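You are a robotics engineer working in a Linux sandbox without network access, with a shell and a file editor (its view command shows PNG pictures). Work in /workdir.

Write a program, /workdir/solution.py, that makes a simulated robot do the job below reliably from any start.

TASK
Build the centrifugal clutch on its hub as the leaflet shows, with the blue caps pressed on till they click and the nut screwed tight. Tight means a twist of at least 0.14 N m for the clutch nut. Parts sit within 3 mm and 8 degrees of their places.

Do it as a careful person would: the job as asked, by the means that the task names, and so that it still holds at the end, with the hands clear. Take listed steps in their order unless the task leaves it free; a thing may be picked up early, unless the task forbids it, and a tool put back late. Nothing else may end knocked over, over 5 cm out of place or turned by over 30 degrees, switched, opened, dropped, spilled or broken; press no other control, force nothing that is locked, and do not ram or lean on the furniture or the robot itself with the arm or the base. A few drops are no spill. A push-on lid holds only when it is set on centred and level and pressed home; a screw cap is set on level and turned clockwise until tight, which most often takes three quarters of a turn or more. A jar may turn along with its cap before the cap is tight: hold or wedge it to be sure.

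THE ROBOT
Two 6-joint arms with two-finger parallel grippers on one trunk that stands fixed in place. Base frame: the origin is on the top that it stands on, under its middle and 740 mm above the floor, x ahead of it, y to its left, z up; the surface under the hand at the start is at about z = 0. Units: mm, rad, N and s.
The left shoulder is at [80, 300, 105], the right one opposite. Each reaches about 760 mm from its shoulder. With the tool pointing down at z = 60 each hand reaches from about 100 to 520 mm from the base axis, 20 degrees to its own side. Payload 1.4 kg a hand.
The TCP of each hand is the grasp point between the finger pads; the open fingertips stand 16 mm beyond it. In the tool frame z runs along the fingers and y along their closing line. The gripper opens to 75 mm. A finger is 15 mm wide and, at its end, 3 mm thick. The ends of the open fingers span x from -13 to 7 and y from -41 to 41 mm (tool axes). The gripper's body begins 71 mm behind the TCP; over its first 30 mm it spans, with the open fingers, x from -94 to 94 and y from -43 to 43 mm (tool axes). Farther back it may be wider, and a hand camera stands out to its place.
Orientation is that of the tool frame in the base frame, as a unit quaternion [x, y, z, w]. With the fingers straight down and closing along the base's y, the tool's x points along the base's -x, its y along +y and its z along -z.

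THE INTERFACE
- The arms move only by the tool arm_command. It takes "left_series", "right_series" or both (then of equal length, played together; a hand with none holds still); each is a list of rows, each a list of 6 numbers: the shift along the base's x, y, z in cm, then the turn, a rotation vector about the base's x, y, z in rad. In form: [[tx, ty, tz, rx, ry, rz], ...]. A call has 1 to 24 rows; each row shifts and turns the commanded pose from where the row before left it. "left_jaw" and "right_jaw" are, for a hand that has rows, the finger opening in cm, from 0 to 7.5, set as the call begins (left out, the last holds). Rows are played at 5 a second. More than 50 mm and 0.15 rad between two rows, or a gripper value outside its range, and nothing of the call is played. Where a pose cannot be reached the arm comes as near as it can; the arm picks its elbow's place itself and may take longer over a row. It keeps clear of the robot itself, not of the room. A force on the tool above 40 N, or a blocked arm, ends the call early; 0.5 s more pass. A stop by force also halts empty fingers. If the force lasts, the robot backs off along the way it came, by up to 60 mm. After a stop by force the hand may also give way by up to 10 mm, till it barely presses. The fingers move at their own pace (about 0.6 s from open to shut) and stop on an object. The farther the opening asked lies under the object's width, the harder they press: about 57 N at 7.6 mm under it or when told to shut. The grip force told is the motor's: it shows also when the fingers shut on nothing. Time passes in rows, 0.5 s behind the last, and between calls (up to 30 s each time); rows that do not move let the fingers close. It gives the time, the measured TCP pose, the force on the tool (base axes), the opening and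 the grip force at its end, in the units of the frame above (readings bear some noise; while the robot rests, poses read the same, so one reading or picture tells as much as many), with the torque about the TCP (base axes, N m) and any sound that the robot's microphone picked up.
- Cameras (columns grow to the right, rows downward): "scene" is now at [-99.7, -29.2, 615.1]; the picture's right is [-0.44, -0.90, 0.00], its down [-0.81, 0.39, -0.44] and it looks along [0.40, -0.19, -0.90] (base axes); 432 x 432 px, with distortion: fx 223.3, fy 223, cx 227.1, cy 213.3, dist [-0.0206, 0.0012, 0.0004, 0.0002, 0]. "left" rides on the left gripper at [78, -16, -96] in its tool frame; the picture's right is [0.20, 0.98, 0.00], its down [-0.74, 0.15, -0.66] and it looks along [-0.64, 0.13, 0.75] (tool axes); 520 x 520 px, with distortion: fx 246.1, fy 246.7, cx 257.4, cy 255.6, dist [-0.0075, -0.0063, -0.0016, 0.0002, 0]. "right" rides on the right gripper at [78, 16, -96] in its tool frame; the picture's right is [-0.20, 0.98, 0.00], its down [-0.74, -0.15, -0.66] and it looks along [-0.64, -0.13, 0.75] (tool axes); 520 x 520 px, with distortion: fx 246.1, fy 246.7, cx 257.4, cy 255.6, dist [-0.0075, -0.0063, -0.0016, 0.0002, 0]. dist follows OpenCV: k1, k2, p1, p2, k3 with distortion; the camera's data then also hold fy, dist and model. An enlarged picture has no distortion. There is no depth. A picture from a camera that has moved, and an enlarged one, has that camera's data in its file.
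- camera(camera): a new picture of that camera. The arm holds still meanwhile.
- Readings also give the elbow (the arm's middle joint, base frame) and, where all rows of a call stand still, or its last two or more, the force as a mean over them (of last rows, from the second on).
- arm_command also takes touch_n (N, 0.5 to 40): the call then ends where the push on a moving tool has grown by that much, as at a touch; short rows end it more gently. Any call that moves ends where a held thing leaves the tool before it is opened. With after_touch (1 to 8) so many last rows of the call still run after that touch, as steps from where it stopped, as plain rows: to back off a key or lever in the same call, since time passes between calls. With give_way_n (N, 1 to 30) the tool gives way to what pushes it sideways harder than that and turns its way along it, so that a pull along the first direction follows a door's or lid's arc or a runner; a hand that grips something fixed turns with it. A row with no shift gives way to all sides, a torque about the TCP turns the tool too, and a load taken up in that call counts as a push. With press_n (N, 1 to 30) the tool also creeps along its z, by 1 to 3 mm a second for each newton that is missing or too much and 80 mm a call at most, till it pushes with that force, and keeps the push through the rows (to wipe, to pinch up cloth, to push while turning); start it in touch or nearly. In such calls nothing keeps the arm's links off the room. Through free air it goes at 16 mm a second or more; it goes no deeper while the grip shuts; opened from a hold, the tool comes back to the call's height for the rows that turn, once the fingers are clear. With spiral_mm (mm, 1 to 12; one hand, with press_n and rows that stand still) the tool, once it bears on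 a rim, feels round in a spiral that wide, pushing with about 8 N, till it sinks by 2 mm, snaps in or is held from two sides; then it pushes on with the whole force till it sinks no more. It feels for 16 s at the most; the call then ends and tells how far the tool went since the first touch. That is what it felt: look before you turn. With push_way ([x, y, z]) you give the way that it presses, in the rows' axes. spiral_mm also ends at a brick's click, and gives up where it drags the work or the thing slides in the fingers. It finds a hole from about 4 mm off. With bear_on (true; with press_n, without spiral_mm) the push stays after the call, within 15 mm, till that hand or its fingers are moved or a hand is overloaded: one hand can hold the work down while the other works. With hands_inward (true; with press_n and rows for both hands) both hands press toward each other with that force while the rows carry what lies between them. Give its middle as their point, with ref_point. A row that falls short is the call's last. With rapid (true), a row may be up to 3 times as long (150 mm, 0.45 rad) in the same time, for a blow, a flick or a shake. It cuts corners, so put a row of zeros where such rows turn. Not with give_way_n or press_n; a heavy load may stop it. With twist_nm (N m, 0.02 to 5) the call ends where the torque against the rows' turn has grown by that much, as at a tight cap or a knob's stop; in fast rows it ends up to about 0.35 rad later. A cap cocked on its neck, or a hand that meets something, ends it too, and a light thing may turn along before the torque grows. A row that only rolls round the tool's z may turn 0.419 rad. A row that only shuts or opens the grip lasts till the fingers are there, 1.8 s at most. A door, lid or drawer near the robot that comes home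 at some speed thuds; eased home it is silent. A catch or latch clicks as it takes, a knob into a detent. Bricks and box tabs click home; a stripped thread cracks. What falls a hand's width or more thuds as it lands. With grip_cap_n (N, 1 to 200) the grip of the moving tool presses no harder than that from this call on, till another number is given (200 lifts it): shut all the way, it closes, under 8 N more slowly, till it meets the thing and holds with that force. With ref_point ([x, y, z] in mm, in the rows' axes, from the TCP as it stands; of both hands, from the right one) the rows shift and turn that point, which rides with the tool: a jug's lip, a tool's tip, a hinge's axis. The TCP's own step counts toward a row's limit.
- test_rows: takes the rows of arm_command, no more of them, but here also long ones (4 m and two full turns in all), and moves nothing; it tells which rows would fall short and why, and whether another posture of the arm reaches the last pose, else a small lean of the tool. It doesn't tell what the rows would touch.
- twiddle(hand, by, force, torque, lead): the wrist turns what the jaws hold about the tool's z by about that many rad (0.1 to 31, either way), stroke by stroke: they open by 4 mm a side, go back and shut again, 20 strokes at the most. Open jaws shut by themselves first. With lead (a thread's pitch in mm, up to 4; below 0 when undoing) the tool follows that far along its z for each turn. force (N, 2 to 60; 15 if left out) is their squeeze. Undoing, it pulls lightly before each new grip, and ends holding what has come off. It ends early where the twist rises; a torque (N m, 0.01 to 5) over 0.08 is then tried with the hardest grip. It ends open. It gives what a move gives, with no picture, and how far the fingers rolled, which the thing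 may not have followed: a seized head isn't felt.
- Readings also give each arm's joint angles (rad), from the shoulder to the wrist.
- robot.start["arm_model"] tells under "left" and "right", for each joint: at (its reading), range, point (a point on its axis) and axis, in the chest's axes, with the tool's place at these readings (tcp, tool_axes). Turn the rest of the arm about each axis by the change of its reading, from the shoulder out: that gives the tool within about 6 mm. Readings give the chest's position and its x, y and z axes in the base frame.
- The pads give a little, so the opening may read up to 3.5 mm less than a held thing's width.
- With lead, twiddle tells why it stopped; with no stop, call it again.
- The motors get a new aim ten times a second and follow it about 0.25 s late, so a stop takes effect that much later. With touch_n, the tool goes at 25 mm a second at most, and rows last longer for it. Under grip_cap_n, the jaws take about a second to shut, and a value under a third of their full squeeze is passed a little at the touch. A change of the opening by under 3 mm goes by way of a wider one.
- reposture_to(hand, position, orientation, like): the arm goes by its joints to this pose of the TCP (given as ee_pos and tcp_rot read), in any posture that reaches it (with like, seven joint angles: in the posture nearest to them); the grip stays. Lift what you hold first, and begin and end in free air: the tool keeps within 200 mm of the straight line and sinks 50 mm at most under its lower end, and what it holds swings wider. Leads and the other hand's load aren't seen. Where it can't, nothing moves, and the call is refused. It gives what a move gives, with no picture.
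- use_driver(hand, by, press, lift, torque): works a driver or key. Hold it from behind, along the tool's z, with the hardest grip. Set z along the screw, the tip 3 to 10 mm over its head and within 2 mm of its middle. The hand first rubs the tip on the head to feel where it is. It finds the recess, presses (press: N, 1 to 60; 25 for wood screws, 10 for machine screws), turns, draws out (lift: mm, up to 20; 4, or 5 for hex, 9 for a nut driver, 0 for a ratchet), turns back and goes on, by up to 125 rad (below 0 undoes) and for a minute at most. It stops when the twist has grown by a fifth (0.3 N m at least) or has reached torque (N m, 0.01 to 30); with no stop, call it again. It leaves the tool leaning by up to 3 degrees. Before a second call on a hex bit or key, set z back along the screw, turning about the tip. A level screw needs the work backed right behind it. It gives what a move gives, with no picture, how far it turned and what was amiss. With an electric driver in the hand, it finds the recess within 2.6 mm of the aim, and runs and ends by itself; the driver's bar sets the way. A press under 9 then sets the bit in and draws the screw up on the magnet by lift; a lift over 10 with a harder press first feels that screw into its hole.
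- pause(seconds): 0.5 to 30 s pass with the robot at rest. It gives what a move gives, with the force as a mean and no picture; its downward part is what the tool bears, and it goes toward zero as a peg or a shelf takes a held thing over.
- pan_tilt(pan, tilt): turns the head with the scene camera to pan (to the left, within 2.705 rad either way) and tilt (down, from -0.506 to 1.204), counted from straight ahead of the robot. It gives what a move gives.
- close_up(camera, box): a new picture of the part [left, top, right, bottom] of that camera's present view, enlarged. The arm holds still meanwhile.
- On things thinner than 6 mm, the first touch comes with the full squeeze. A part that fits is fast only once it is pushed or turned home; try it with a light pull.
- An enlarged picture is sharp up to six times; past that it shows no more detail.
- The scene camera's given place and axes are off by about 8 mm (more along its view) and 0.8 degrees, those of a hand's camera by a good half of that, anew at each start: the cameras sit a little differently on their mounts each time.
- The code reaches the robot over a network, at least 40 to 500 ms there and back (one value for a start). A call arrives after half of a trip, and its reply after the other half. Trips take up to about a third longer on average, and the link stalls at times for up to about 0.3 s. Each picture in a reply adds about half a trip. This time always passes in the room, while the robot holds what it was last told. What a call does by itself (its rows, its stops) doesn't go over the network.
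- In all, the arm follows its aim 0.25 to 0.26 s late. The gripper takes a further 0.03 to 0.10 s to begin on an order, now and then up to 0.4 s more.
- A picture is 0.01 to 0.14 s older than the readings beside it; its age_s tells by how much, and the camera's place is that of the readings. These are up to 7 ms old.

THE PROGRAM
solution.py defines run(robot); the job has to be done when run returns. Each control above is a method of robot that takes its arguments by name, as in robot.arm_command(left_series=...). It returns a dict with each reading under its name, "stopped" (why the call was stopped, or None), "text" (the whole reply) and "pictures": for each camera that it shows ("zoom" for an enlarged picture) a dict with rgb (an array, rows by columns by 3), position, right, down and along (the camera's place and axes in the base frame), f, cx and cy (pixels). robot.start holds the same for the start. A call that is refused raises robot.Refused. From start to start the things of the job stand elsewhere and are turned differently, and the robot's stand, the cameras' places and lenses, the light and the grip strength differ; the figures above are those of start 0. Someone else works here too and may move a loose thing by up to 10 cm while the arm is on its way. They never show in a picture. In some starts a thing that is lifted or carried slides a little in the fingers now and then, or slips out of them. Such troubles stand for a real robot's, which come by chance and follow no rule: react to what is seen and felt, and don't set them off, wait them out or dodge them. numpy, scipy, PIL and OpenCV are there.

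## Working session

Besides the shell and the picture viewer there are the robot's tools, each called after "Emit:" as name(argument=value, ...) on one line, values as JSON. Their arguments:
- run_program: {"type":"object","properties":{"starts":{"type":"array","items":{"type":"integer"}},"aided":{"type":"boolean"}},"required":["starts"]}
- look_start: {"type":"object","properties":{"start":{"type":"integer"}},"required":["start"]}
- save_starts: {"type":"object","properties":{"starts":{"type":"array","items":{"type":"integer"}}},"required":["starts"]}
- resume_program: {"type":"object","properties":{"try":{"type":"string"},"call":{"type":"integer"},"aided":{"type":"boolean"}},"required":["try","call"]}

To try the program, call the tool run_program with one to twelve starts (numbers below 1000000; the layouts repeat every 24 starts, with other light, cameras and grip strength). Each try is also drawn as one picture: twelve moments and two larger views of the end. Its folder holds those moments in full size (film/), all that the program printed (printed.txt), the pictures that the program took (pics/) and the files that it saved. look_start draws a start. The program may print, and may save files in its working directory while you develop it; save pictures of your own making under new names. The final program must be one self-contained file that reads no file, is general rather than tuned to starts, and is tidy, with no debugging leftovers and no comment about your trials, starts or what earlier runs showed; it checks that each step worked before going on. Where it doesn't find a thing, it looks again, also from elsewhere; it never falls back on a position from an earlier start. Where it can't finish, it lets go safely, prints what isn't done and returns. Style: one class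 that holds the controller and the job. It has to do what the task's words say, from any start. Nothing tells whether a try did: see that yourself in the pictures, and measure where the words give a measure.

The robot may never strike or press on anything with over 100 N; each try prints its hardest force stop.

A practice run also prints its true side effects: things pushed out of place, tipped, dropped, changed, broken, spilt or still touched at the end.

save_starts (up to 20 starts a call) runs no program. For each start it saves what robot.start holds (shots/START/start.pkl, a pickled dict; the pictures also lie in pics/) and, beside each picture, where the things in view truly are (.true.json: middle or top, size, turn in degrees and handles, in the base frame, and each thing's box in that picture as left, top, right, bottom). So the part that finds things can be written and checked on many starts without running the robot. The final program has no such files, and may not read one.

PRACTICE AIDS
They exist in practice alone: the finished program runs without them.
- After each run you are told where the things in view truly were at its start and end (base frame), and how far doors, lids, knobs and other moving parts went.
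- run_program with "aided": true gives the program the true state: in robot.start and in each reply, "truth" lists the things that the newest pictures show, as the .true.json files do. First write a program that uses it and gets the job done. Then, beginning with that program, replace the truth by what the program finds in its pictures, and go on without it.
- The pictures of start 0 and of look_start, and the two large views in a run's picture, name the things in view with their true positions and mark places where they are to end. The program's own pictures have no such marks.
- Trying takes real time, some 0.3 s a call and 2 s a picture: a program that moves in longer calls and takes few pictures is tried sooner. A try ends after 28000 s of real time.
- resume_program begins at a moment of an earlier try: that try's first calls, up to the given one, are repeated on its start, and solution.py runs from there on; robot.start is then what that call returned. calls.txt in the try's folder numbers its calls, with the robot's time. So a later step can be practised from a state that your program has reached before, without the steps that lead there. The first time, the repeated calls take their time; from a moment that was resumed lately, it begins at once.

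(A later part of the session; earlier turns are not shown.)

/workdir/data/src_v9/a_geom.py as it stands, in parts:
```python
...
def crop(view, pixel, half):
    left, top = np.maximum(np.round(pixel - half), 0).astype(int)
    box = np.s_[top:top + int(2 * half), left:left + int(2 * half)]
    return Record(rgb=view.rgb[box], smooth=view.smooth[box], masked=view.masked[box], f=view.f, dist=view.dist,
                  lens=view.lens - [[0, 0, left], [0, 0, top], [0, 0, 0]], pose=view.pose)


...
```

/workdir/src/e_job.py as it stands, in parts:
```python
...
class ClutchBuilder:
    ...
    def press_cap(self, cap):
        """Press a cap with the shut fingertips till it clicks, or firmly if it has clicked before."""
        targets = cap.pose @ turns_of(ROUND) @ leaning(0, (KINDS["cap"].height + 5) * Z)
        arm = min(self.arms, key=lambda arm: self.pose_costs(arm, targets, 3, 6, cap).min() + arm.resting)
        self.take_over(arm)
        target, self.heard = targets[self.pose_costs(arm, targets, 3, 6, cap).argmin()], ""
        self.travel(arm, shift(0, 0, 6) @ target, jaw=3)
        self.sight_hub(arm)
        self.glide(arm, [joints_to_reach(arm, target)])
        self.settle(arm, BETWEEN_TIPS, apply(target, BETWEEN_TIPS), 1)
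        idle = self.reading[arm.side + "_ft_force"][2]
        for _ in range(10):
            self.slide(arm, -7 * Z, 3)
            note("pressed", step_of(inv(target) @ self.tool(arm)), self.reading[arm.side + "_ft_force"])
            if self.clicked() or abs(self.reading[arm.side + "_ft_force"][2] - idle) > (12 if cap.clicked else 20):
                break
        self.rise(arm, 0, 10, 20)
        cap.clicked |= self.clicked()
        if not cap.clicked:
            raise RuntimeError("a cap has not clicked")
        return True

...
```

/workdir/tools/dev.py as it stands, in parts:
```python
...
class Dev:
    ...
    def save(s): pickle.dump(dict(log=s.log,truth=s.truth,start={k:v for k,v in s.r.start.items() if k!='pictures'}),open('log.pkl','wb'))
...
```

```bash
cd /workdir && sed -i 's/(12 if cap.clicked else 20)/(16 if cap.clicked else 20)/' src/e_job.py && cp -r src data/src_v10 && python3 tools/assemble.py && grep -nE "\b(note|trace|show|checkpoint)\(|open\(|import |print\(" solution.py; python3 -m pyflakes solution.py 2>&1 | head; sed -n 1,400p solution.py
```

```text
1909 lines; longest 120
8:from itertools import islice, product
9:from types import SimpleNamespace as Record
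11:import cv2
12:import numpy as np
13:from scipy.spatial import ConvexHull
14:from scipy.spatial.distance import cdist
15:from scipy.spatial.transform import Rotation
1838:                print(f"Trying again: {trouble}.")
1905:        print("Not done: " + "; ".join(undone) + "." if undone else "The clutch is built.")
python3.13: No module named pyflakes
"""Build a centrifugal clutch on its hub with a two-armed robot.

The arms are soft and their readings are a few millimetres and degrees off, so
every grasp and every fit is steered by the hand's own camera: edge models of
the hub, the parts and the fingertips are fitted to enlarged pictures.
Lengths are in mm, angles in rad, and a pose is a 4 x 4 matrix.
"""
from itertools import islice, product
from types import SimpleNamespace as Record

import cv2
import numpy as np
from scipy.spatial import ConvexHull
from scipy.spatial.distance import cdist
from scipy.spatial.transform import Rotation

DEG = np.pi / 180
X, Y, Z = np.eye(3)


# ---------------------------------------------------------------- poses

def norm(v):
    return np.linalg.norm(v, axis=-1)


def unit(v):
    return v / np.maximum(norm(v), 1e-9)[..., None]


def rot(vector):
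    """The rotation matrix of a rotation vector."""
    return cv2.Rodrigues(np.asarray(vector, float))[0]


def rotvec(R):
    return Rotation.from_matrix(R[:3, :3]).as_rotvec()


def pose(R=None, p=(0, 0, 0)):
    T = np.eye(4)
    if R is not None:
        T[:3, :3] = R[:3, :3]
    T[:3, 3] = p
    return T


def shift(x, y, z):
    return pose(p=(x, y, z))


def spin(angle):
    return pose(rot(Z * angle))


def inv(T):
    return pose(T[:3, :3].T, -T[:3, :3].T @ T[:3, 3])


def apply(T, points):
    return np.asarray(points, float) @ T[:3, :3].T + T[:3, 3]


def nudge(step):
    """The pose of a small step: a shift and a rotation vector."""
    return pose(rot(step[3:]), step[:3])


def step_of(T):
    return np.r_[T[:3, 3], rotvec(T)]


def swing(a, b):
    """The shortest rotation that takes direction a to direction b."""
    axis = np.cross(a, b)
    if norm(axis) < 1e-9:
        axis = np.cross(a, [0.6, 0.8, 0]) * 1e-8
    return rot(axis / norm(axis) * np.arctan2(norm(axis), np.dot(a, b)))


def angle_between(a, b):
    return np.arctan2(norm(np.cross(a, b)), np.dot(a, b))


def heading(v):
    return np.arctan2(v[1], v[0])


def wrap(angle, period=2 * np.pi):
    return (angle + period / 2) % period - period / 2


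def polar(radius, angle):
    return np.stack([radius * np.cos(angle), radius * np.sin(angle)], -1)


# ---------------------------------------------------------------- shapes
# A shape has sharp edges (point, tangent), samples of its round walls for
# their outline (x, y, radius, z, slope), and upright solids that hide things.

def shape(edges=(), walls=(), solids=(), hulls=()):
    return Record(edges=np.reshape(edges, (-1, 6)), walls=np.reshape(walls, (-1, 5)),
                  solids=list(solids), hulls=list(hulls))


def join(*shapes):
    return shape(np.vstack([s.edges for s in shapes]), np.vstack([s.walls for s in shapes]),
                 sum((s.solids for s in shapes), []), sum((s.hulls for s in shapes), []))


def lifted(form, z):
    solids = [Record(**{**vars(solid), "z0": solid.z0 + z, "z1": solid.z1 + z}) for solid in form.solids]
    return shape(form.edges + [0, 0, z, 0, 0, 0], form.walls + [0, 0, 0, z, 0], solids)


def fractions(length, step):
    n = max(1, int(round(length / step)))
    return (np.arange(n) + 0.5) / n


def line(a, b, step=1.5):
    a, b = np.asarray(a, float), np.asarray(b, float)
    t = fractions(norm(b - a), step)[:, None]
    return shape(np.c_[a + t * (b - a), np.tile(unit(b - a), (len(t), 1))])


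def rim(radius, z, at=(0, 0)):
    a = 2 * np.pi * fractions(18 * np.sqrt(radius), 1)
    return shape(np.c_[at + polar(radius, a), np.full(len(a), z), polar(1, a + np.pi / 2), 0 * a])


def tube(radius, z0, z1, at=(0, 0), bore=0.0, top_radius=None, step=1.0):
    """A round wall without its rims."""
    top_radius = radius if top_radius is None else top_radius
    slope = (radius - top_radius) / (z1 - z0)
    walls = [(*at, radius + t * (top_radius - radius), z0 + t * (z1 - z0), slope)
             for t in fractions(z1 - z0, step)]
    solid = Record(at=np.array(at, float), radius=min(radius, top_radius), bore=bore,
                   z0=z0, z1=z1, inside=None)
    return shape(walls=walls, solids=[solid])


def prism(corners, z0, z1, step=1.5):
    """An upright prism over a polygon."""
    corners = np.asarray(corners, float)
    ahead = np.roll(corners, -1, 0) - corners
    sharp = (unit(ahead) * unit(np.roll(ahead, 1, 0))).sum(1) < 0.8
    lines = [line((*c, z), (*(c + d), z), step) for c, d in zip(corners, ahead) for z in (z0, z1)]
    lines += [line((*c, z0), (*c, z1), step) for c in corners[sharp]]
    radius = norm(corners).max() + 1
    inside = np.zeros((int(8 * radius) + 1,) * 2, np.uint8)
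    cv2.fillPoly(inside, [np.round(4 * (corners + radius)).astype(np.int32)], 1)
    solid = Record(at=np.zeros(2), radius=radius, bore=0.0, z0=z0, z1=z1,
                   inside=cv2.erode(inside, np.ones((3, 3), np.uint8)) > 0)
    return join(*lines, shape(solids=[solid]))


def outline(form, eye):
    """Points and tangents of all the edges and contours of a shape seen from eye."""
    found = [form.edges]
    if len(form.walls):
        at, (radius, z, slope) = form.walls[:, :2], form.walls[:, 2:].T
        cosine = (radius - slope * (eye[2] - z)) / np.maximum(norm(eye[:2] - at), 1e-6)
        seen = np.abs(cosine) < 0.95
        for side in (-1, 1):
            out = polar(1, heading((eye[:2] - at).T) + side * np.arccos(np.clip(cosine, -1, 1)))
            tangent = unit(np.c_[-slope[:, None] * out, np.ones(len(z))])
            found.append(np.c_[at + radius[:, None] * out, z, tangent][seen])
    for hull in form.hulls:
        rays = (hull - eye) @ swing(Z, unit(hull.mean(0) - eye))
        ring = hull[cv2.convexHull(np.float32(rays[:, :2] / rays[:, 2:] * 1000), returnPoints=False)[:, 0]]
        found += [line(a, b, 0.8).edges for a, b in zip(ring, np.roll(ring, -1, 0))
                  if max(a[2], b[2]) > hull[:, 2].min() + 1]
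    return np.vstack(found)


def hidden(form, points, eye, margin):
    """Which points have one of the shape's solids, grown by margin, between them and eye."""
    ray = eye - points
    rise = np.where(np.abs(ray[:, 2]) < 1e-6, 1e-6, ray[:, 2])
    run = np.maximum((ray[:, :2] ** 2).sum(1), 1e-9)
    result = np.zeros(len(points), bool)
    for solid in form.solids:
        ta, tb = (solid.z0 + 0.1 - points[:, 2]) / rise, (solid.z1 - 0.1 - points[:, 2]) / rise
        t0, t1 = np.maximum(np.minimum(ta, tb), 0), np.minimum(np.maximum(ta, tb), 1)
        start = points[:, :2] - solid.at
        nearest = np.clip(-(start * ray[:, :2]).sum(1) / run, t0, t1)
        hit = (t0 < t1) & (norm(start + nearest[:, None] * ray[:, :2]) < solid.radius + margin)
        if hit.any() and (solid.bore or solid.inside is not None):
            t = t0[hit, None] + (t1 - t0)[hit, None] * np.linspace(0, 1, 12)
            path = start[hit, None] + t[..., None] * ray[hit, None, :2]
            if solid.inside is None:
                hit[hit] = norm(path).max(1) > solid.bore - margin
            else:
                cell = np.clip(np.round(4 * (path + solid.radius)), 0, len(solid.inside) - 1).astype(int)
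                hit[hit] = solid.inside[cell[..., 1], cell[..., 0]].any(1)
        result |= hit
    for hull in form.hulls if margin > 0 else ():
        faces = ConvexHull(hull).equations
        outside, rate = points @ faces[:, :3].T + faces[:, 3] - margin, ray @ faces[:, :3].T + 1e-9
        result |= np.where(rate < 0, -outside / rate, 0).max(1) < np.where(rate > 0, -outside / rate, 1).min(1)
    return result


# ---------------------------------------------------------------- pictures

def make_view(picture):
    """A picture with its lens and the camera's pose as the robot reads it."""
    axes = np.array([picture["right"], picture["down"], picture["along"]]).T
    lens = np.array([[picture["f"], 0, picture["cx"]],
                     [0, picture.get("fy", picture["f"]), picture["cy"]], [0, 0, 1]])
    return Record(rgb=picture["rgb"], smooth=cv2.GaussianBlur(np.float32(picture["rgb"]), (0, 0), 0.8),
                  lens=lens, f=picture["f"], dist=np.array(picture.get("dist", np.zeros(5)), float),
                  pose=pose(Rotation.from_matrix(axes).as_matrix(), picture["position"]),
                  masked=np.zeros(picture["rgb"].shape[:2], np.uint8))


def crop(view, pixel, half):
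    left, top = np.maximum(np.round(pixel - half), 0).astype(int)
    box = np.s_[top:top + int(2 * half), left:left + int(2 * half)]
    return Record(rgb=view.rgb[box], smooth=view.smooth[box], masked=view.masked[box], f=view.f, dist=view.dist,
                  lens=view.lens - [[0, 0, left], [0, 0, top], [0, 0, 0]], pose=view.pose)


def project(view, points):
    """The pixels of points given in the camera's frame."""
    points = np.asarray(points, float)
    xy = np.clip(points[..., :2] / np.maximum(points[..., 2:], 1), -1.7, 1.7)
    if view.dist.any():
        k1, k2, p1, p2, k3 = view.dist
        x, y, r2 = xy[..., 0], xy[..., 1], (xy ** 2).sum(-1)
        gain = 1 + r2 * (k1 + r2 * (k2 + r2 * k3))
        xy = np.stack([x * gain + 2 * p1 * x * y + p2 * (r2 + 2 * x * x),
                       y * gain + 2 * p2 * x * y + p1 * (r2 + 2 * y * y)], -1)
    return xy * np.diag(view.lens)[:2] + view.lens[:2, 2]


def on_plane(view, pixels, z):
    """Where the rays through these pixels meet the level plane at height z."""
    xy = cv2.undistortPoints(np.array(pixels, float).reshape(-1, 1, 2), view.lens, view.dist)[:, 0]
    rays = np.c_[xy, np.ones(len(xy))] @ view.pose[:3, :3].T
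    return view.pose[:3, 3] + rays * (z - view.pose[2, 3]) / np.minimum(rays[:, 2:], -1e-3)


def sample(image, pixels):
    pixels = np.float32(pixels)
    return cv2.remap(image, pixels[..., 0], pixels[..., 1], cv2.INTER_LINEAR,
                     borderMode=cv2.BORDER_REPLICATE)


def in_picture(view, pixels, border=3):
    size = np.array(view.masked.shape[::-1])
    cell = np.clip(np.round(pixels), 0, size - 1).astype(int)
    within = ((pixels > border) & (pixels < size - 1 - border)).all(-1)
    return within & (view.masked[cell[..., 1], cell[..., 0]] == 0)


def visible_edges(view, form, T, others=()):
    """Points, pixels and picture normals of the edges that a shape at T shows to the camera."""
    eye = inv(T)[:3, 3]
    edges = outline(form, eye)
    points = apply(T, edges[:, :3])
    pixels = project(view, points)
    along = project(view, points + edges[:, 3:] @ T[:3, :3].T * 0.1) - pixels
    keep = in_picture(view, pixels) & (points[:, 2] > 20)
    keep &= norm(along) > 0.02 * view.f / np.maximum(points[:, 2], 20)
    keep[keep] = ~hidden(form, edges[keep, :3], eye, -0.1)
    for other, where in others:
        back = inv(where)
        keep[keep] = ~hidden(other, apply(back, points[keep]), back[:3, 3], 0.6)
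    return edges[keep, :3], pixels[keep], unit(along[keep]) @ [[0, 1], [-1, 0]]


def edge_profiles(view, pixels, normals, reach):
    """The colour contrast across each edge point, for offsets from -reach to reach."""
    offsets = np.arange(-reach - 1, reach + 2)
    across = pixels[:, None] + offsets[:, None] * normals[:, None]
    side = (normals @ [[0, 1.3], [-1.3, 0]])[:, None]
    colour = sum(sample(view.smooth, across + k * side) for k in (-1, 0, 1)) / 3
    level = colour[:, 1:-1].mean(-1)
    return norm(colour[:, 2:] - colour[:, :-2]) / np.sqrt((level + 25) / 125) / 2


def nearest_edges(view, pixels, normals, reach):
    """For each point the offset of the likeliest picture edge, and how much it counts."""
    span = int(np.ceil(reach)) + 1
    contrast = edge_profiles(view, pixels, normals, span)
    before, here, after = contrast[:, :-2], contrast[:, 1:-1], contrast[:, 2:]
    offsets = np.arange(1 - span, span)
    strength = np.where((here >= before) & (here > after), np.clip(here - 1.3, 0, None), 0)
    strength = strength / (strength + 2.5)
    best = (strength * np.exp(-(offsets / (0.8 * reach)) ** 2)).argmax(1)
    a, b, c, weight = (v[np.arange(len(best)), best] for v in (before, here, after, strength))
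    return offsets[best] + np.clip((c - a) / np.maximum(2 * (2 * b - a - c), 1e-6), -0.5, 0.5), weight


def fit(view, form, T, spread, reach, others=(), prior=None):
    """Fit a shape's pose T (camera frame) to the picture's edges.

    spread holds the six standard deviations of the pose about prior in the shape's own axes,
    and reach is how many pixels the first guess may be off. Of the shape's edges, shown is the share
    that nothing else hides, and the score is the share of those that the picture confirms.
    """
    prior = T if prior is None else prior
    stiffness = np.diag(1 / np.square(spread)) if np.ndim(spread) == 1 else np.linalg.inv(spread)
    reaches = [max(2.5, reach * 0.62 ** k) for k in range(3 + int(np.log(max(reach / 2.5, 1)) / 0.48))]
    for reach in reaches:
        points, pixels, normals = visible_edges(view, form, T, others)
        if len(points) < 12:
            return Record(pose=prior, score=0.0, shown=0.0, info=np.zeros((6, 6)))
        offset, weight = nearest_edges(view, pixels, normals, reach)
        seen = apply(T, points)
        pull = np.c_[normals, -(normals * seen[:, :2]).sum(1) / seen[:, 2]] * view.f / seen[:, 2:]
        pull = pull @ T[:3, :3]
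        J = np.c_[pull, np.cross(points, pull)]
        drift, step = step_of(inv(prior) @ T), np.zeros(6)
        for scale in (0.6, 0.4, 0.3):
            w = weight / (1 + ((offset - J @ step) / (scale * reach)) ** 2) ** 2 / (0.6 * reach) ** 2
            info = J.T @ (J * w[:, None])
            step = np.linalg.solve(info + stiffness, J.T @ (w * offset) - stiffness @ drift)
        T = T @ nudge(step)
    eye = inv(T)[:3, 3]
    crowded = np.exp(-cdist(pixels, pixels, "sqeuclidean") * (T[2, 3] / view.f / 1.7) ** 2).sum(1)
    score = np.average(np.minimum(1.5 * weight, 1) * np.exp(-((offset - J @ step) / 1.3) ** 2), weights=1 / crowded)
    shown = len(points) / max(np.sum(~hidden(form, outline(form, eye)[:, :3], eye, -0.1)), 1)
    return Record(pose=T, score=score, shown=shown, info=info)


def edge_field(image):
    """Per pixel the edge direction as a doubled-angle vector, long where the edge is clear."""
    image = cv2.GaussianBlur(np.float32(image), (0, 0), 0.7)
    gx, gy = (cv2.Sobel(image, -1, dx, 1 - dx, scale=1 / 8) for dx in (1, 0))
    xx, yy, xy = (gx * gx).sum(-1), (gy * gy).sum(-1), (gx * gy).sum(-1)
    floor = 0.4 * (image.mean(-1) + 25)
    return np.dstack([xx - yy, 2 * xy]) / (xx + yy + floor)[..., None]


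def match_edges(field, pixels, normals, centre):
    """For each place of the field, how well edges drawn round centre match when moved there."""
    half = int(np.abs(pixels - centre).max()) + 2
    cells = np.round(pixels - centre).astype(int) + half
    kernel = np.zeros((2 * half + 1, 2 * half + 1, 2), np.float32)
    np.add.at(kernel, (cells[:, 1], cells[:, 0]), polar(1 / len(cells), 2 * heading(normals.T)))
    return sum(cv2.filter2D(field[..., k], -1, kernel[..., k], borderType=cv2.BORDER_CONSTANT)
               for k in (0, 1))


def search(view, form, guesses, radius, grain, others=(), keep=3):
    """The best poses among the guesses (camera frame), each slid sideways by up to radius."""
    scale = min(1.0, guesses[0][2, 3] / view.f / grain)
    field = edge_field(cv2.resize(view.rgb, None, fx=scale, fy=scale, interpolation=cv2.INTER_AREA))
    field[cv2.resize(view.masked, field.shape[1::-1], interpolation=cv2.INTER_NEAREST) > 0] = 0
    grid = np.dstack(np.meshgrid(np.arange(field.shape[1]), np.arange(field.shape[0])))
    unmasked = Record(**{**vars(view), "masked": np.zeros_like(view.masked)})
    found = []
    for T in guesses:
        points, pixels, normals = visible_edges(unmasked, form, T, others)
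        if len(points) < 12:
            continue
        pixels = (pixels + 0.5) * scale - 0.5
        centre, cell = np.round(pixels.mean(0)), apply(T, points.mean(0))[2] / view.f / scale
        away = norm(grid - centre) * cell / radius
        score = np.where(away < 1, match_edges(field, pixels, normals, centre) * (1 - 0.15 * away ** 2), -1)
        for _ in range(keep):
            row, column = np.unravel_index(score.argmax(), score.shape)
            found.append((score[row, column], shift(*(grid[row, column] - centre) * cell, 0) @ T))
            score[max(row - 3, 0):row + 4, max(column - 3, 0):column + 4] = -1
    return [T for _, T in sorted(found, key=lambda item: -item[0])[:keep]]


def locate(view, form, guesses, radius, grain, spread, others=(), keep=3):
    """The best fit, beginning at the middle guess or wherever a search round the guesses leads."""
    starts = [guesses[len(guesses) // 2], *search(view, form, guesses, radius, grain, others, keep)]
    reach = max(3.0, 2.2 * grain * view.f / starts[0][2, 3])
    found = best(fit(view, form, T, spread, reach, others) for T in starts)
    return best([found, fit(view, form, found.pose, spread, 3 * reach, others)]) if radius > 10 else found


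def best(fits):
    return max(fits, key=lambda found: found.score)


# ---------------------------------------------------------------- the clutch
# Every part has its origin in the middle of its foot and its axis along z.

PIN_CIRCLE = 37.7
DISC_TOP, LONG_PIN_TOP, SHORT_PIN_TOP, SHAFT_TOP = 39.1, 65.9, 52.9, 103.9

# The jig: the hub's red base, the peg board beside it with its two rails, and what sticks out of them.
BASE_YAW = -44 * DEG
BASE, BOARD, RAILS = (0, 0, 72, 72, 8), (-12.6, 236.5, 87.6, 105.5, 8.6), (-12, 161, 18, 9, 16)
STUDS = [*[(x, y, 5.5, 12) for x in (-61.4, 61.4) for y in (-61.4, 61.4)],
         *[(x, y, 3.6, 10.5) for x in (-92.7, 68.7) for y in (137.8, 335)],
         *[(x, y, radius, 16) for x, radius in ((-11.5, 2.3), (-70.3, 3.3)) for y in (211.3, 261.7, 312)]]


def sleeve(radius, height, chamfer, face, foot, bore, closed=False):
    """A short tube, chamfered to this radius at its top face, and by so much at its foot."""
    rims = [rim(radius, foot), rim(radius, height - chamfer), rim(face, height), rim(bore, 0)]
    rims += [rim(face, 0)] * (foot > 0.5) + [rim(bore, height)] * (not closed)
```

Emit:
run_program(starts=[264,265,266,267,268,269,270,271,272,273,274,275], aided=false)

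```text
start 264: the program ran to its end; ended at 1075 s after 614 calls; force stops 0; side effects: none; picture: runs/055_start264/film.png
truly, at the start (base frame, mm): clutch shoe middle [165.0, -340.0, 8.0], turned -107.0 degrees; clutch shoe middle [434.0, -150.0, 8.0], turned 77.0 degrees; clutch shoe middle [249.0, -364.0, 8.0], turned -4.0 degrees; side plate middle [129.0, -520.0, 6.0], turned 174.0 degrees; needle bearing middle [311.0, -258.0, 24.0], turned 56.0 degrees; sprocket drum middle [451.0, -295.0, 24.0], turned 9.0 degrees; thrust washer middle [313.0, 38.0, 16.0], turned -103.0 degrees; blue retaining cap middle [106.0, 170.0, 5.0], turned 134.0 degrees; clutch nut middle [264.0, -263.0, 8.0], turned 19.0 degrees; hand cleaner tin middle [665.0, 270.0, 50.0], turned -100.0 degrees; clutch leaflet middle [629.0, -130.0, 133.0], turned -90.0 degrees; rusty recoil spring middle [570.0, 520.0, 7.0], turned -90.0 degrees; scrap tray middle [170.0, 515.0, 14.0], turned -90.0 degrees; gasket set carton middle [675.0, -630.0, 55.0], turned -94.0 degrees
truly, at the end (base frame, mm): sprocket drum middle [310.0, -131.0, 65.0], turned 14.0 degrees; thrust washer middle [310.0, -131.0, 91.0], turned 63.0 degrees; clutch nut middle [310.0, -130.0, 100.0], turned 149.0 degrees
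Trying again: the right arm was stopped: stopped in row 11 (right hand): the held thing left the tool; the commanded pose is now the measured one.
The clutch is built.

start 265: the program ran to its end; ended at 806 s after 607 calls; force stops 0; side effects: none; picture: runs/055_start265/film.png
truly, at the start (base frame, mm): bronze pivot bush middle [129.0, 84.0, 8.0], turned 95.0 degrees; rubber damper middle [490.0, 273.0, 7.0], turned -43.0 degrees; clutch shoe middle [446.0, 13.0, 8.0], turned -15.0 degrees; bronze pivot bush middle [202.0, 101.0, 8.0], turned -151.0 degrees; rubber damper middle [346.0, 141.0, 15.0], turned -12.0 degrees; clutch shoe middle [462.0, -85.0, 8.0], turned 162.0 degrees; bronze pivot bush middle [89.0, 133.0, 8.0], turned 68.0 degrees; rubber damper middle [437.0, 255.0, 7.0], turned -130.0 degrees; clutch shoe middle [129.0, 13.0, 8.0], turned -135.0 degrees; side plate middle [234.0, -325.0, 6.0], turned -159.0 degrees; needle bearing middle [292.0, -126.0, 24.0], turned 54.0 degrees; sprocket drum middle [411.0, -319.0, 24.0], turned -8.0 degrees; thrust washer middle [354.0, 241.0, 11.0], turned -88.0 degrees; blue retaining cap middle [438.0, 174.0, 5.0], turned 81.0 degrees; blue retaining cap middle [496.0, 235.0, 5.0], turned -71.0 degrees; clutch nut middle [273.0, -52.0, 8.0], turned 117.0 degrees
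truly, at the end (base frame, mm): rubber damper middle [301.0, 107.0, 46.0], turned -127.0 degrees; clutch shoe middle [313.0, 102.0, 47.0], turned 29.0 degrees; rubber damper middle [346.0, 59.0, 46.0], turned -45.0 degrees; rubber damper middle [283.0, 44.0, 46.0], turned 149.0 degrees; sprocket drum middle [310.0, 69.0, 65.0], turned 74.0 degrees; thrust washer middle [310.0, 70.0, 91.0], turned -167.0 degrees; blue retaining cap middle [319.0, 34.0, 63.0], turned 24.0 degrees; blue retaining cap middle [274.0, 80.0, 63.0], turned -8.0 degrees; clutch nut middle [310.0, 70.0, 100.0], turned -163.0 degrees
Trying again: the damper is not where it was seen.
The clutch is built.

start 266: the program ran to its end; ended at 957 s after 683 calls; force stops 0; side effects: none; picture: runs/055_start266/film.png
truly, at the start (base frame, mm): bronze pivot bush middle [422.0, 202.0, 8.0], turned -131.0 degrees; clutch shoe middle [81.0, -75.0, 8.0], turned -159.0 degrees; bronze pivot bush middle [265.0, 275.0, 6.0], turned -179.0 degrees; clutch shoe middle [395.0, -185.0, 8.0], turned -13.0 degrees; bronze pivot bush middle [50.0, 134.0, 8.0], turned 67.0 degrees; clutch shoe middle [382.0, -96.0, 8.0], turned 113.0 degrees; side plate middle [174.0, -496.0, 6.0], turned -164.0 degrees; needle bearing middle [428.0, -3.0, 24.0], turned -49.0 degrees; sprocket drum middle [359.0, -447.0, 24.0], turned -98.0 degrees; thrust washer middle [228.0, 92.0, 16.0], turned -87.0 degrees; blue retaining cap middle [345.0, 96.0, 5.0], turned -16.0 degrees; blue retaining cap middle [415.0, 163.0, 5.0], turned 127.0 degrees; clutch nut middle [278.0, 133.0, 17.0], turned -48.0 degrees; clutch leaflet middle [562.0, -137.0, 133.0], turned -91.0 degrees; hand cleaner tin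 middle [615.0, 320.0, 50.0], turned -100.0 degrees; rusty recoil spring middle [520.0, 570.0, 7.0], turned -90.0 degrees
truly, at the end (base frame, mm): clutch shoe middle [231.0, -94.0, 47.0], turned 150.0 degrees; bronze pivot bush middle [269.0, -117.0, 47.0], turned 4.0 degrees; rubber damper middle [233.0, -106.0, 46.0], turned -9.0 degrees; bronze pivot bush middle [287.0, -54.0, 47.0], turned 12.0 degrees; rubber damper middle [251.0, -43.0, 46.0], turned -106.0 degrees; clutch shoe middle [263.0, -48.0, 47.0], turned 29.0 degrees; sprocket drum middle [260.0, -80.0, 65.0], turned 45.0 degrees; thrust washer middle [261.0, -80.0, 91.0], turned 144.0 degrees; blue retaining cap middle [269.0, -116.0, 63.0], turned 176.0 degrees; blue retaining cap middle [224.0, -70.0, 64.0], turned 130.0 degrees; clutch nut middle [260.0, -80.0, 100.0], turned -62.0 degrees
Trying again: the bush is not where it was seen.
The clutch is built.

start 267: the program ran to its end; ended at 978 s after 640 calls; force stops 0; side effects: none; picture: runs/055_start267/film.png
truly, at the start (base frame, mm): bronze pivot bush middle [469.0, 302.0, 8.0], turned -119.0 degrees; clutch shoe middle [161.0, 61.0, 8.0], turned -128.0 degrees; bronze pivot bush middle [377.0, 289.0, 8.0], turned 11.0 degrees; clutch shoe middle [439.0, 219.0, 8.0], turned -52.0 degrees; bronze pivot bush middle [359.0, 116.0, 16.0], turned 139.0 degrees; clutch shoe middle [400.0, 19.0, 8.0], turned 89.0 degrees; side plate middle [146.0, -103.0, 6.0], turned -102.0 degrees; needle bearing middle [319.0, 576.0, 24.0], turned -157.0 degrees; sprocket drum middle [458.0, -172.0, 24.0], turned 43.0 degrees; thrust washer middle [333.0, 348.0, 11.0], turned -112.0 degrees; blue retaining cap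 middle [430.0, 354.0, 5.0], turned -75.0 degrees; blue retaining cap middle [309.0, 402.0, 14.0], turned -84.0 degrees; clutch nut middle [486.0, 437.0, 8.0], turned -46.0 degrees; thick head washer middle [345.0, -443.0, 19.0], turned -90.0 degrees; cylinder head middle [445.0, -455.0, 12.0], turned -90.0 degrees; thick head washer middle [345.0, -491.0, 19.0], turned -90.0 degrees
truly, at the end (base frame, mm): rubber damper middle [301.0, 207.0, 46.0], turned 93.0 degrees; bronze pivot bush middle [337.0, 196.0, 47.0], turned 80.0 degrees; clutch shoe middle [313.0, 202.0, 47.0], turned 29.0 degrees; bronze pivot bush middle [274.0, 180.0, 47.0], turned 61.0 degrees; rubber damper middle [346.0, 159.0, 46.0], turned -91.0 degrees; needle bearing middle [310.0, 170.0, 65.0], turned 156.0 degrees; sprocket drum middle [310.0, 170.0, 65.0], turned 74.0 degrees; thrust washer middle [310.0, 170.0, 91.0], turned -160.0 degrees; clutch nut middle [310.0, 170.0, 100.0], turned -22.0 degrees
The clutch is built.

start 268: the program ran to its end; ended at 1103 s after 678 calls; force stops 0; side effects: none; picture: runs/055_start268/film.png
truly, at the start (base frame, mm): bronze pivot bush middle [244.0, -540.0, 8.0], turned 84.0 degrees; rubber damper middle [533.0, -561.0, 16.0], turned 14.0 degrees; clutch shoe middle [412.0, -479.0, 8.0], turned -98.0 degrees; rubber damper middle [330.0, -599.0, 7.0], turned -86.0 degrees; clutch shoe middle [527.0, -364.0, 8.0], turned 177.0 degrees; bronze pivot bush middle [453.0, -560.0, 17.0], turned 60.0 degrees; rubber damper middle [257.0, -418.0, 15.0], turned 164.0 degrees; clutch shoe middle [311.0, -233.0, 8.0], turned -28.0 degrees; side plate middle [341.0, -41.0, 6.0], turned -81.0 degrees; needle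 bearing middle [631.0, -353.0, 24.0], turned -59.0 degrees; sprocket drum middle [-46.0, -181.0, 24.0], turned -67.0 degrees; thrust washer middle [500.0, -506.0, 11.0], turned 107.0 degrees; blue retaining cap middle [261.0, -498.0, 5.0], turned 52.0 degrees; blue retaining cap middle [143.0, -465.0, 5.0], turned 27.0 degrees; blue retaining cap middle [177.0, -399.0, 5.0], turned -47.0 degrees; clutch nut middle [725.0, -522.0, 8.0], turned 8.0 degrees
truly, at the end (base frame, mm): needle bearing middle [325.0, -410.0, 65.0], turned -97.0 degrees; sprocket drum middle [326.0, -410.0, 65.0], turned 119.0 degrees; thrust washer middle [325.0, -410.0, 91.0], turned -142.0 degrees; clutch nut middle [325.0, -410.0, 100.0], turned 103.0 degrees
The clutch is built.

start 269: the program ran to its end; ended at 850 s after 604 calls; force stops 0; side effects: none; picture: runs/055_start269/film.png
truly, at the start (base frame, mm): bronze pivot bush middle [115.0, 176.0, 8.0], turned -44.0 degrees; rubber damper middle [420.0, 238.0, 7.0], turned 68.0 degrees; clutch shoe middle [442.0, 20.0, 8.0], turned 41.0 degrees; bronze pivot bush middle [358.0, 280.0, 17.0], turned 82.0 degrees; clutch shoe middle [143.0, 3.0, 8.0], turned -4.0 degrees; bronze pivot bush middle [257.0, 280.0, 17.0], turned 57.0 degrees; clutch shoe middle [125.0, -128.0, 8.0], turned 173.0 degrees; side plate middle [228.0, -375.0, 6.0], turned 85.0 degrees; needle bearing middle [224.0, 62.0, 24.0], turned 63.0 degrees; sprocket drum middle [370.0, -339.0, 24.0], turned 118.0 degrees; thrust washer middle [306.0, 181.0, 15.0], turned -68.0 degrees; blue retaining cap middle [360.0, 353.0, 5.0], turned 176.0 degrees; blue retaining cap middle [260.0, 192.0, 14.0], turned -161.0 degrees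; clutch nut middle [422.0, 125.0, 8.0], turned -105.0 degrees; hand cleaner tin middle [665.0, 370.0, 50.0], turned -100.0 degrees; clutch leaflet middle [608.0, -27.0, 133.0], turned -93.0 degrees
truly, at the end (base frame, mm): rubber damper middle [346.0, -40.0, 46.0], turned -1.0 degrees; bronze pivot bush middle [337.0, -4.0, 47.0], turned 23.0 degrees; sprocket drum middle [310.0, -30.0, 65.0], turned -136.0 degrees; thrust washer middle [310.0, -30.0, 91.0], turned -104.0 degrees; blue retaining cap middle [337.0, -4.0, 63.0], turned -129.0 degrees; clutch nut middle [310.0, -30.0, 100.0], turned -72.0 degrees
The clutch is built.

start 270: the program ran to its end; ended at 1131 s after 654 calls; force stops 0; side effects: none; picture: runs/055_start270/film.png
truly, at the start (base frame, mm): bronze pivot bush middle [324.0, 267.0, 8.0], turned 84.0 degrees; clutch shoe middle [166.0, -59.0, 8.0], turned -35.0 degrees; bronze pivot bush middle [438.0, 107.0, 8.0], turned 79.0 degrees; rubber damper middle [418.0, -76.0, 7.0], turned -89.0 degrees; clutch shoe middle [159.0, -163.0, 8.0], turned 2.0 degrees; bronze pivot bush middle [296.0, -255.0, 8.0], turned -61.0 degrees; clutch shoe middle [468.0, -191.0, 8.0], turned -38.0 degrees; side plate middle [213.0, -448.0, 6.0], turned -131.0 degrees; needle bearing middle [469.0, -11.0, 24.0], turned 22.0 degrees; sprocket drum middle [390.0, -397.0, 24.0], turned -130.0 degrees; thrust washer middle [275.0, 34.0, 16.0], turned -95.0 degrees; blue retaining cap middle [469.0, 163.0, 5.0], turned -75.0 degrees; clutch nut middle [330.0, 110.0, 17.0], turned -32.0 degrees; hand cleaner tin middle [665.0, 270.0, 50.0], turned -100.0 degrees; clutch leaflet middle [629.0, -130.0, 133.0], turned -90.0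 degrees; rusty recoil spring middle [570.0, 520.0, 7.0], turned -90.0 degrees
truly, at the end (base frame, mm): bronze pivot bush middle [274.0, -120.0, 47.0], turned 140.0 degrees; bronze pivot bush middle [337.0, -104.0, 47.0], turned 4.0 degrees; sprocket drum middle [310.0, -131.0, 65.0], turned -106.0 degrees; thrust washer middle [310.0, -131.0, 91.0], turned -12.0 degrees; blue retaining cap middle [274.0, -120.0, 64.0], turned 120.0 degrees; clutch nut middle [310.0, -130.0, 100.0], turned 39.0 degrees
Trying again: the bush is not where it was seen.
The clutch is built.

start 271: the program ran to its end; ended at 1127 s after 776 calls; force stops 0; side effects: none; picture: runs/055_start271/film.png
truly, at the start (base frame, mm): rubber damper middle [343.0, 192.0, 16.0], turned -172.0 degrees; clutch shoe middle [167.0, -109.0, 8.0], turned -148.0 degrees; clutch shoe middle [446.0, -37.0, 8.0], turned 164.0 degrees; clutch shoe middle [405.0, -194.0, 8.0], turned 31.0 degrees; needle bearing middle [448.0, 123.0, 24.0], turned 12.0 degrees; sprocket drum middle [532.0, -397.0, 24.0], turned 85.0 degrees; thrust washer middle [342.0, 108.0, 11.0], turned -76.0 degrees; blue retaining cap middle [471.0, -183.0, 5.0], turned 116.0 degrees; blue retaining cap middle [171.0, 114.0, 5.0], turned -102.0 degrees; clutch nut middle [63.0, 165.0, 8.0], turned -70.0 degrees; hand cleaner tin middle [665.0, 320.0, 50.0], turned -100.0 degrees; clutch leaflet middle [616.0, -67.0, 133.0], turned -88.0 degrees; rusty recoil spring middle [570.0, 570.0, 7.0], turned -90.0 degrees; scrap tray middle [170.0, 565.0, 14.0], turned -90.0 degrees; gasket set carton middle [675.0, -580.0, 55.0], turned -94.0 degrees; cylinder head middle [445.0, -705.0, 12.0],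 turned -90.0 degrees
truly, at the end (base frame, mm): needle bearing middle [310.0, -80.0, 65.0], turned -26.0 degrees; sprocket drum middle [310.0, -81.0, 65.0], turned 104.0 degrees; thrust washer middle [310.0, -80.0, 91.0], turned -135.0 degrees; clutch nut middle [310.0, -80.0, 100.0], turned -98.0 degrees
Trying again: the bush is not where it was seen.
The clutch is built.

start 272: the program ran to its end; ended at 824 s after 647 calls; force stops 0; side effects: none; picture: runs/055_start272/film.png
truly, at the start (base frame, mm): clutch shoe middle [116.0, -147.0, 8.0], turned 97.0 degrees; rubber damper middle [470.0, 89.0, 7.0], turned 102.0 degrees; clutch shoe middle [290.0, -242.0, 8.0], turned 131.0 degrees; clutch shoe middle [347.0, -415.0, 8.0], turned 50.0 degrees; side plate middle [201.0, -364.0, 6.0], turned 2.0 degrees; needle bearing middle [140.0, 122.0, 24.0], turned -28.0 degrees; sprocket drum middle [427.0, -201.0, 24.0], turned -107.0 degrees; thrust washer middle [249.0, 86.0, 11.0], turned -86.0 degrees; clutch nut middle [328.0, 321.0, 8.0], turned 18.0 degrees; hand cleaner tin middle [665.0, 320.0, 50.0], turned -100.0 degrees; clutch leaflet middle [615.0, -68.0, 133.0], turned -92.0 degrees; rusty recoil spring middle [570.0, 570.0, 7.0], turned -90.0 degrees; scrap tray middle [170.0, 565.0, 14.0], turned -90.0 degrees; gasket set carton middle [675.0, -580.0, 55.0], turned -94.0 degrees
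truly, at the end (base frame, mm): rubber damper middle [301.0, -43.0, 46.0], turned 159.0 degrees; sprocket drum middle [310.0, -81.0, 65.0], turned -137.0 degrees; thrust washer middle [309.0, -80.0, 91.0], turned -164.0 degrees; clutch nut middle [310.0, -80.0, 100.0], turned 45.0 degrees
Trying again: the bush is not where it was seen.
The clutch is built.

start 273: the program ran to its end; ended at 960 s after 725 calls; force stops 0; side effects: none; picture: runs/055_start273/film.png
truly, at the start (base frame, mm): rubber damper middle [411.0, 148.0, 7.0], turned 27.0 degrees; clutch shoe middle [444.0, -29.0, 8.0], turned 7.0 degrees; bronze pivot bush middle [468.0, 144.0, 8.0], turned -96.0 degrees; clutch shoe middle [260.0, -73.0, 8.0], turned -53.0 degrees; clutch shoe middle [352.0, -77.0, 8.0], turned 19.0 degrees; side plate middle [157.0, -189.0, 6.0], turned 77.0 degrees; needle bearing middle [225.0, 134.0, 24.0], turned -80.0 degrees; sprocket drum middle [393.0, -267.0, 24.0], turned 21.0 degrees; thrust washer middle [316.0, 277.0, 11.0], turned -68.0 degrees; blue retaining cap middle [510.0, 323.0, 5.0], turned -167.0 degrees; blue retaining cap middle [412.0, 83.0, 5.0], turned -101.0 degrees; clutch nut middle [192.0, 281.0, 8.0], turned 176.0 degrees; cylinder head middle [445.0, -555.0, 12.0], turned -90.0 degrees; clutch leaflet middle [602.0, 60.0, 133.0], turned -91.0 degrees; gasket set carton middle [675.0, -430.0, 55.0], turned -94.0 degrees; copper head gasket middle [258.0, -560.0, 18.0], turned -90.0 degrees
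truly, at the end (base frame, mm): clutch shoe middle [336.0, 51.0, 47.0], turned -90.0 degrees; clutch shoe middle [313.0, 102.0, 47.0], turned 30.0 degrees; clutch shoe middle [280.0, 57.0, 47.0], turned 150.0 degrees; side plate middle [310.0, 70.0, 61.0], turned 150.0 degrees; needle bearing middle [310.0, 70.0, 65.0], turned -76.0 degrees; sprocket drum middle [309.0, 69.0, 65.0], turned 104.0 degrees; thrust washer middle [311.0, 70.0, 91.0], turned 155.0 degrees; blue retaining cap middle [337.0, 96.0, 63.0], turned 117.0 degrees; blue retaining cap middle [274.0, 80.0, 63.0], turned -72.0 degrees; clutch nut middle [310.0, 70.0, 100.0], turned -160.0 degrees
The clutch is built.

start 274: the program ran to its end; ended at 992 s after 744 calls; force stops 0; side effects: none; picture: runs/055_start274/film.png
truly, at the start (base frame, mm): clutch shoe middle [154.0, -160.0, 8.0], turned -44.0 degrees; bronze pivot bush middle [75.0, 149.0, 8.0], turned -144.0 degrees; clutch shoe middle [459.0, -140.0, 8.0], turned -123.0 degrees; clutch shoe middle [422.0, -346.0, 8.0], turned 49.0 degrees; side plate middle [295.0, -337.0, 6.0], turned 13.0 degrees; needle bearing middle [52.0, -85.0, 24.0], turned -8.0 degrees; sprocket drum middle [356.0, -524.0, 24.0], turned 59.0 degrees; thrust washer middle [291.0, 57.0, 11.0], turned -73.0 degrees; blue retaining cap middle [489.0, -51.0, 5.0], turned 128.0 degrees; clutch nut middle [342.0, 62.0, 17.0], turned 69.0 degrees; hand cleaner tin middle [665.0, 270.0, 50.0], turned -100.0 degrees; clutch leaflet middle [629.0, -130.0, 133.0], turned -90.0 degrees; rusty recoil spring middle [570.0, 520.0, 7.0], turned -90.0 degrees; scrap tray middle [170.0, 515.0, 14.0], turned -90.0 degrees; gasket set carton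 middle [675.0, -630.0, 55.0], turned -94.0 degrees
truly, at the end (base frame, mm): sprocket drum middle [310.0, -130.0, 65.0], turned -166.0 degrees; thrust washer middle [311.0, -130.0, 91.0], turned -121.0 degrees; blue retaining cap middle [319.0, -166.0, 64.0], turned -75.0 degrees; clutch nut middle [310.0, -130.0, 100.0], turned 85.0 degrees
Trying again: the damper is not where it was seen.
Trying again: the right arm was stopped: stopped in row 7 (right hand): the held thing left the tool; the commanded pose is now the measured one.
The clutch is built.

start 275: the program ran to its end; ended at 953 s after 620 calls; force stops 0; side effects: none; picture: runs/055_start275/film.png
truly, at the start (base frame, mm): bronze pivot bush middle [396.0, 385.0, 6.0], turned -98.0 degrees; rubber damper middle [397.0, 187.0, 7.0], turned 135.0 degrees; clutch shoe middle [447.0, 71.0, 8.0], turned -82.0 degrees; rubber damper middle [445.0, 245.0, 7.0], turned 147.0 degrees; clutch shoe middle [160.0, 66.0, 8.0], turned -8.0 degrees; bronze pivot bush middle [453.0, 372.0, 8.0], turned -74.0 degrees; clutch shoe middle [413.0, -66.0, 8.0], turned -112.0 degrees; side plate middle [290.0, -149.0, 6.0], turned -43.0 degrees; needle bearing middle [442.0, 191.0, 24.0], turned -114.0 degrees; sprocket drum middle [502.0, -233.0, 24.0], turned -100.0 degrees; thrust washer middle [251.0, 243.0, 11.0], turned -95.0 degrees; blue retaining cap middle [308.0, 309.0, 14.0], turned 77.0 degrees; blue retaining cap middle [398.0, 154.0, 5.0], turned -149.0 degrees; clutch nut middle [239.0, 173.0, 8.0], turned 175.0 degrees; clutch leaflet middle [593.0, 138.0, 133.0], turned -91.0 degrees; thick head washer middle [345.0, -543.0, 19.0], turned -90.0 degrees
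truly, at the end (base frame, mm): bronze pivot bush middle [273.0, 80.0, 47.0], turned 124.0 degrees; rubber damper middle [346.0, 59.0, 46.0], turned 155.0 degrees; sprocket drum middle [310.0, 69.0, 65.0], turned -16.0 degrees; thrust washer middle [310.0, 70.0, 91.0], turned 128.0 degrees; blue retaining cap middle [319.0, 34.0, 63.0], turned 60.0 degrees; clutch nut middle [310.0, 70.0, 100.0], turned -160.0 degrees
The clutch is built.
```

```bash
cd /workdir && ls runs/055_start264 runs/055_start264/film | head -40; head -c 1500 runs/055_start264/calls.txt; echo; tail -n 8 runs/055_start264/calls.txt | cut -c1-600
```

```text
runs/055_start264:
calls.txt
film
film.png
pics
printed.txt
solution.py

runs/055_start264/film:
00_0s.png
01_28s.png
02_85s.png
03_124s.png
04_179s.png
05_252s.png
06_389s.png
07_539s.png
08_689s.png
09_812s.png
10_948s.png
11_1075s.png
1 0.2 s close_up
2 1.0 s close_up
3 5.5 s arm_command
4 9.7 s arm_command
5 11.4 s pan_tilt
6 11.8 s camera
7 13.5 s pan_tilt
8 13.9 s camera
9 14.5 s close_up
10 15.2 s close_up
11 15.7 s close_up
12 16.4 s close_up
13 23.0 s camera
14 23.6 s close_up
15 24.2 s close_up
16 24.8 s close_up
17 25.4 s close_up
18 26.1 s close_up
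19 26.7 s close_up
20 27.3 s close_up
21 27.9 s close_up
22 28.5 s close_up
23 29.1 s close_up
24 29.8 s close_up
25 30.4 s close_up
26 31.0 s close_up
27 31.6 s close_up
28 32.2 s close_up
29 55.5 s arm_command
30 56.0 s close_up
31 58.0 s test_rows
32 60.7 s arm_command
33 61.1 s close_up
34 62.9 s arm_command
35 63.4 s close_up
36 65.2 s arm_command
37 67.2 s arm_command
38 68.9 s arm_command
39 69.3 s close_up
40 72.3 s arm_command
41 72.7 s close_up
42 75.0 s arm_command
43 75.4 s close_up
44 76.1 s close_up
45 78.1 s arm_command
46 80.2 s arm_command
47 81.3 s arm_command
48 82.8 s arm_command
49 84.8 s arm_command
50 85.2 s close_up
51 86.0 s close_up
52 91.3 s arm_command
53 95.7 s arm_command
54 96.2 s close_up
55 99.7 s arm_command
56 100.1 s close_up
57 101.9 s arm_command
58 102.3 s close_up
59 104.1 s arm_command
60 106.1 s arm_command
61 107.8 s arm_command
62 108.2 s close_up
63 111.2 s arm_command
64 111.8 s close_up
65 114.0 s arm_command
66 114.5 s close_up
67 115.1 s close_up
68 116.6 s arm_command
69 117.7 s arm_command
70 118.8 s arm_command
71 119.9 s arm_command
72 121.0 s arm_command
73 122.2 s arm_command
74 124.0 s arm_command

607 1054.0 s arm_command
608 1059.7 s arm_command
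609 1063.1 s arm_command
610 1064.8 s arm_command
611 1066.0 s arm_command
612 1067.5 s arm_command
613 1069.4 s arm_command
614 1074.5 s arm_command
```

View /workdir/runs/055_start274/film.png

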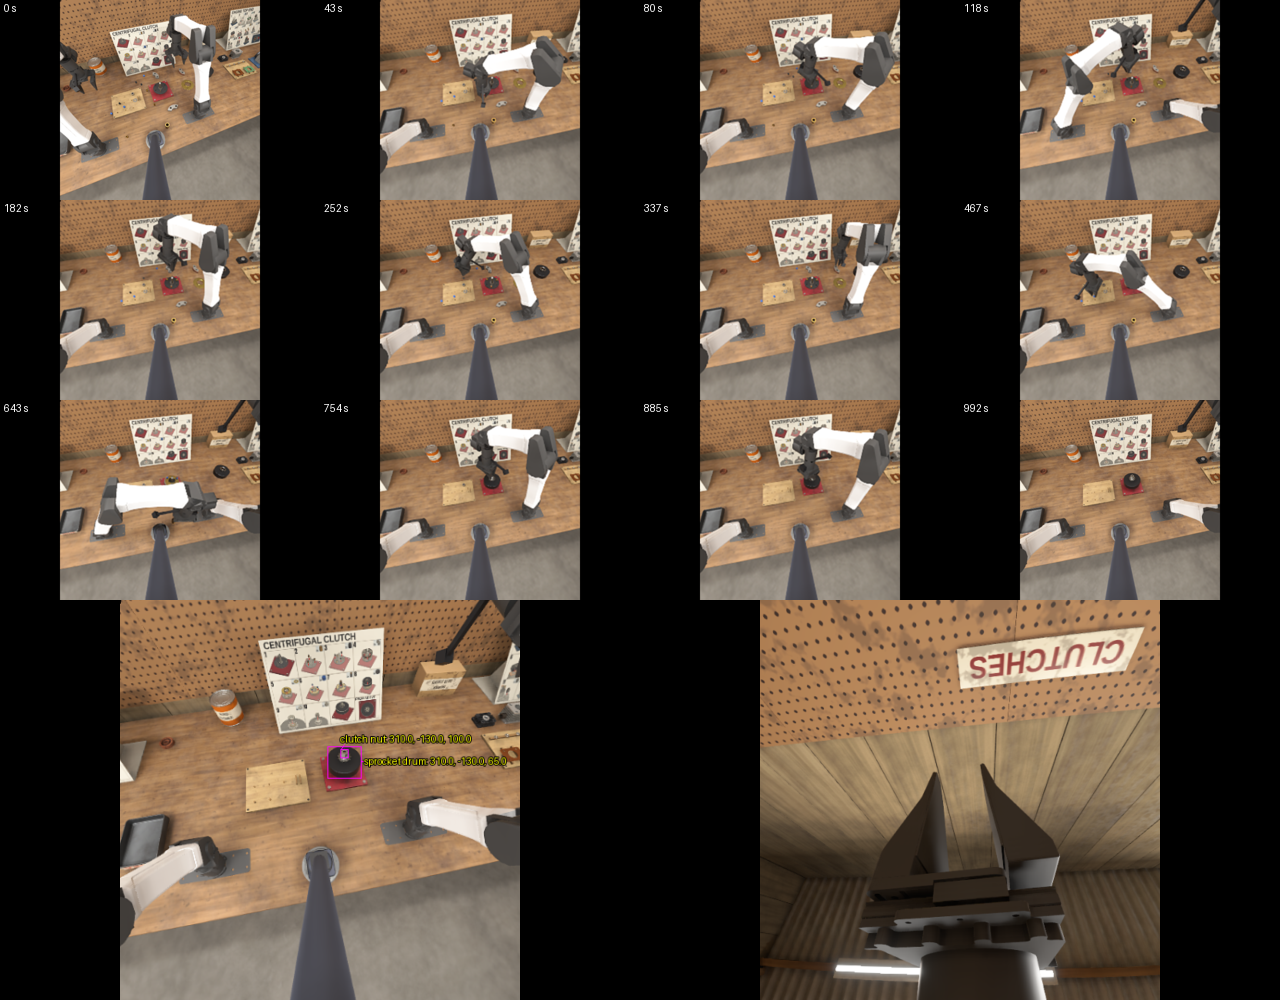

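```bash
cd /workdir && cat > tools/ends.py <<'E'
import sys,glob
from PIL import Image,ImageDraw
ds=sorted(glob.glob('runs/%s_*'%sys.argv[1]))
W,H=480,330
m=Image.new('RGB',(W*3,H*4))
for i,d in enumerate(ds):
    im=Image.open(sorted(glob.glob(d+'/film/*.png'))[-1]).convert('RGB')
    s=im.size[0]/432
    im=im.crop((int(56*s),int(80*s),int(396*s),int(314*s))).resize((W,H),Image.LANCZOS)
    ImageDraw.Draw(im).text((4,4),d[5:],fill='yellow')
    m.paste(im,(i%3*W,i//3*H))
m.save('view/ends.png')
E
python3 tools/ends.py 055
```

```text
(no output)
```

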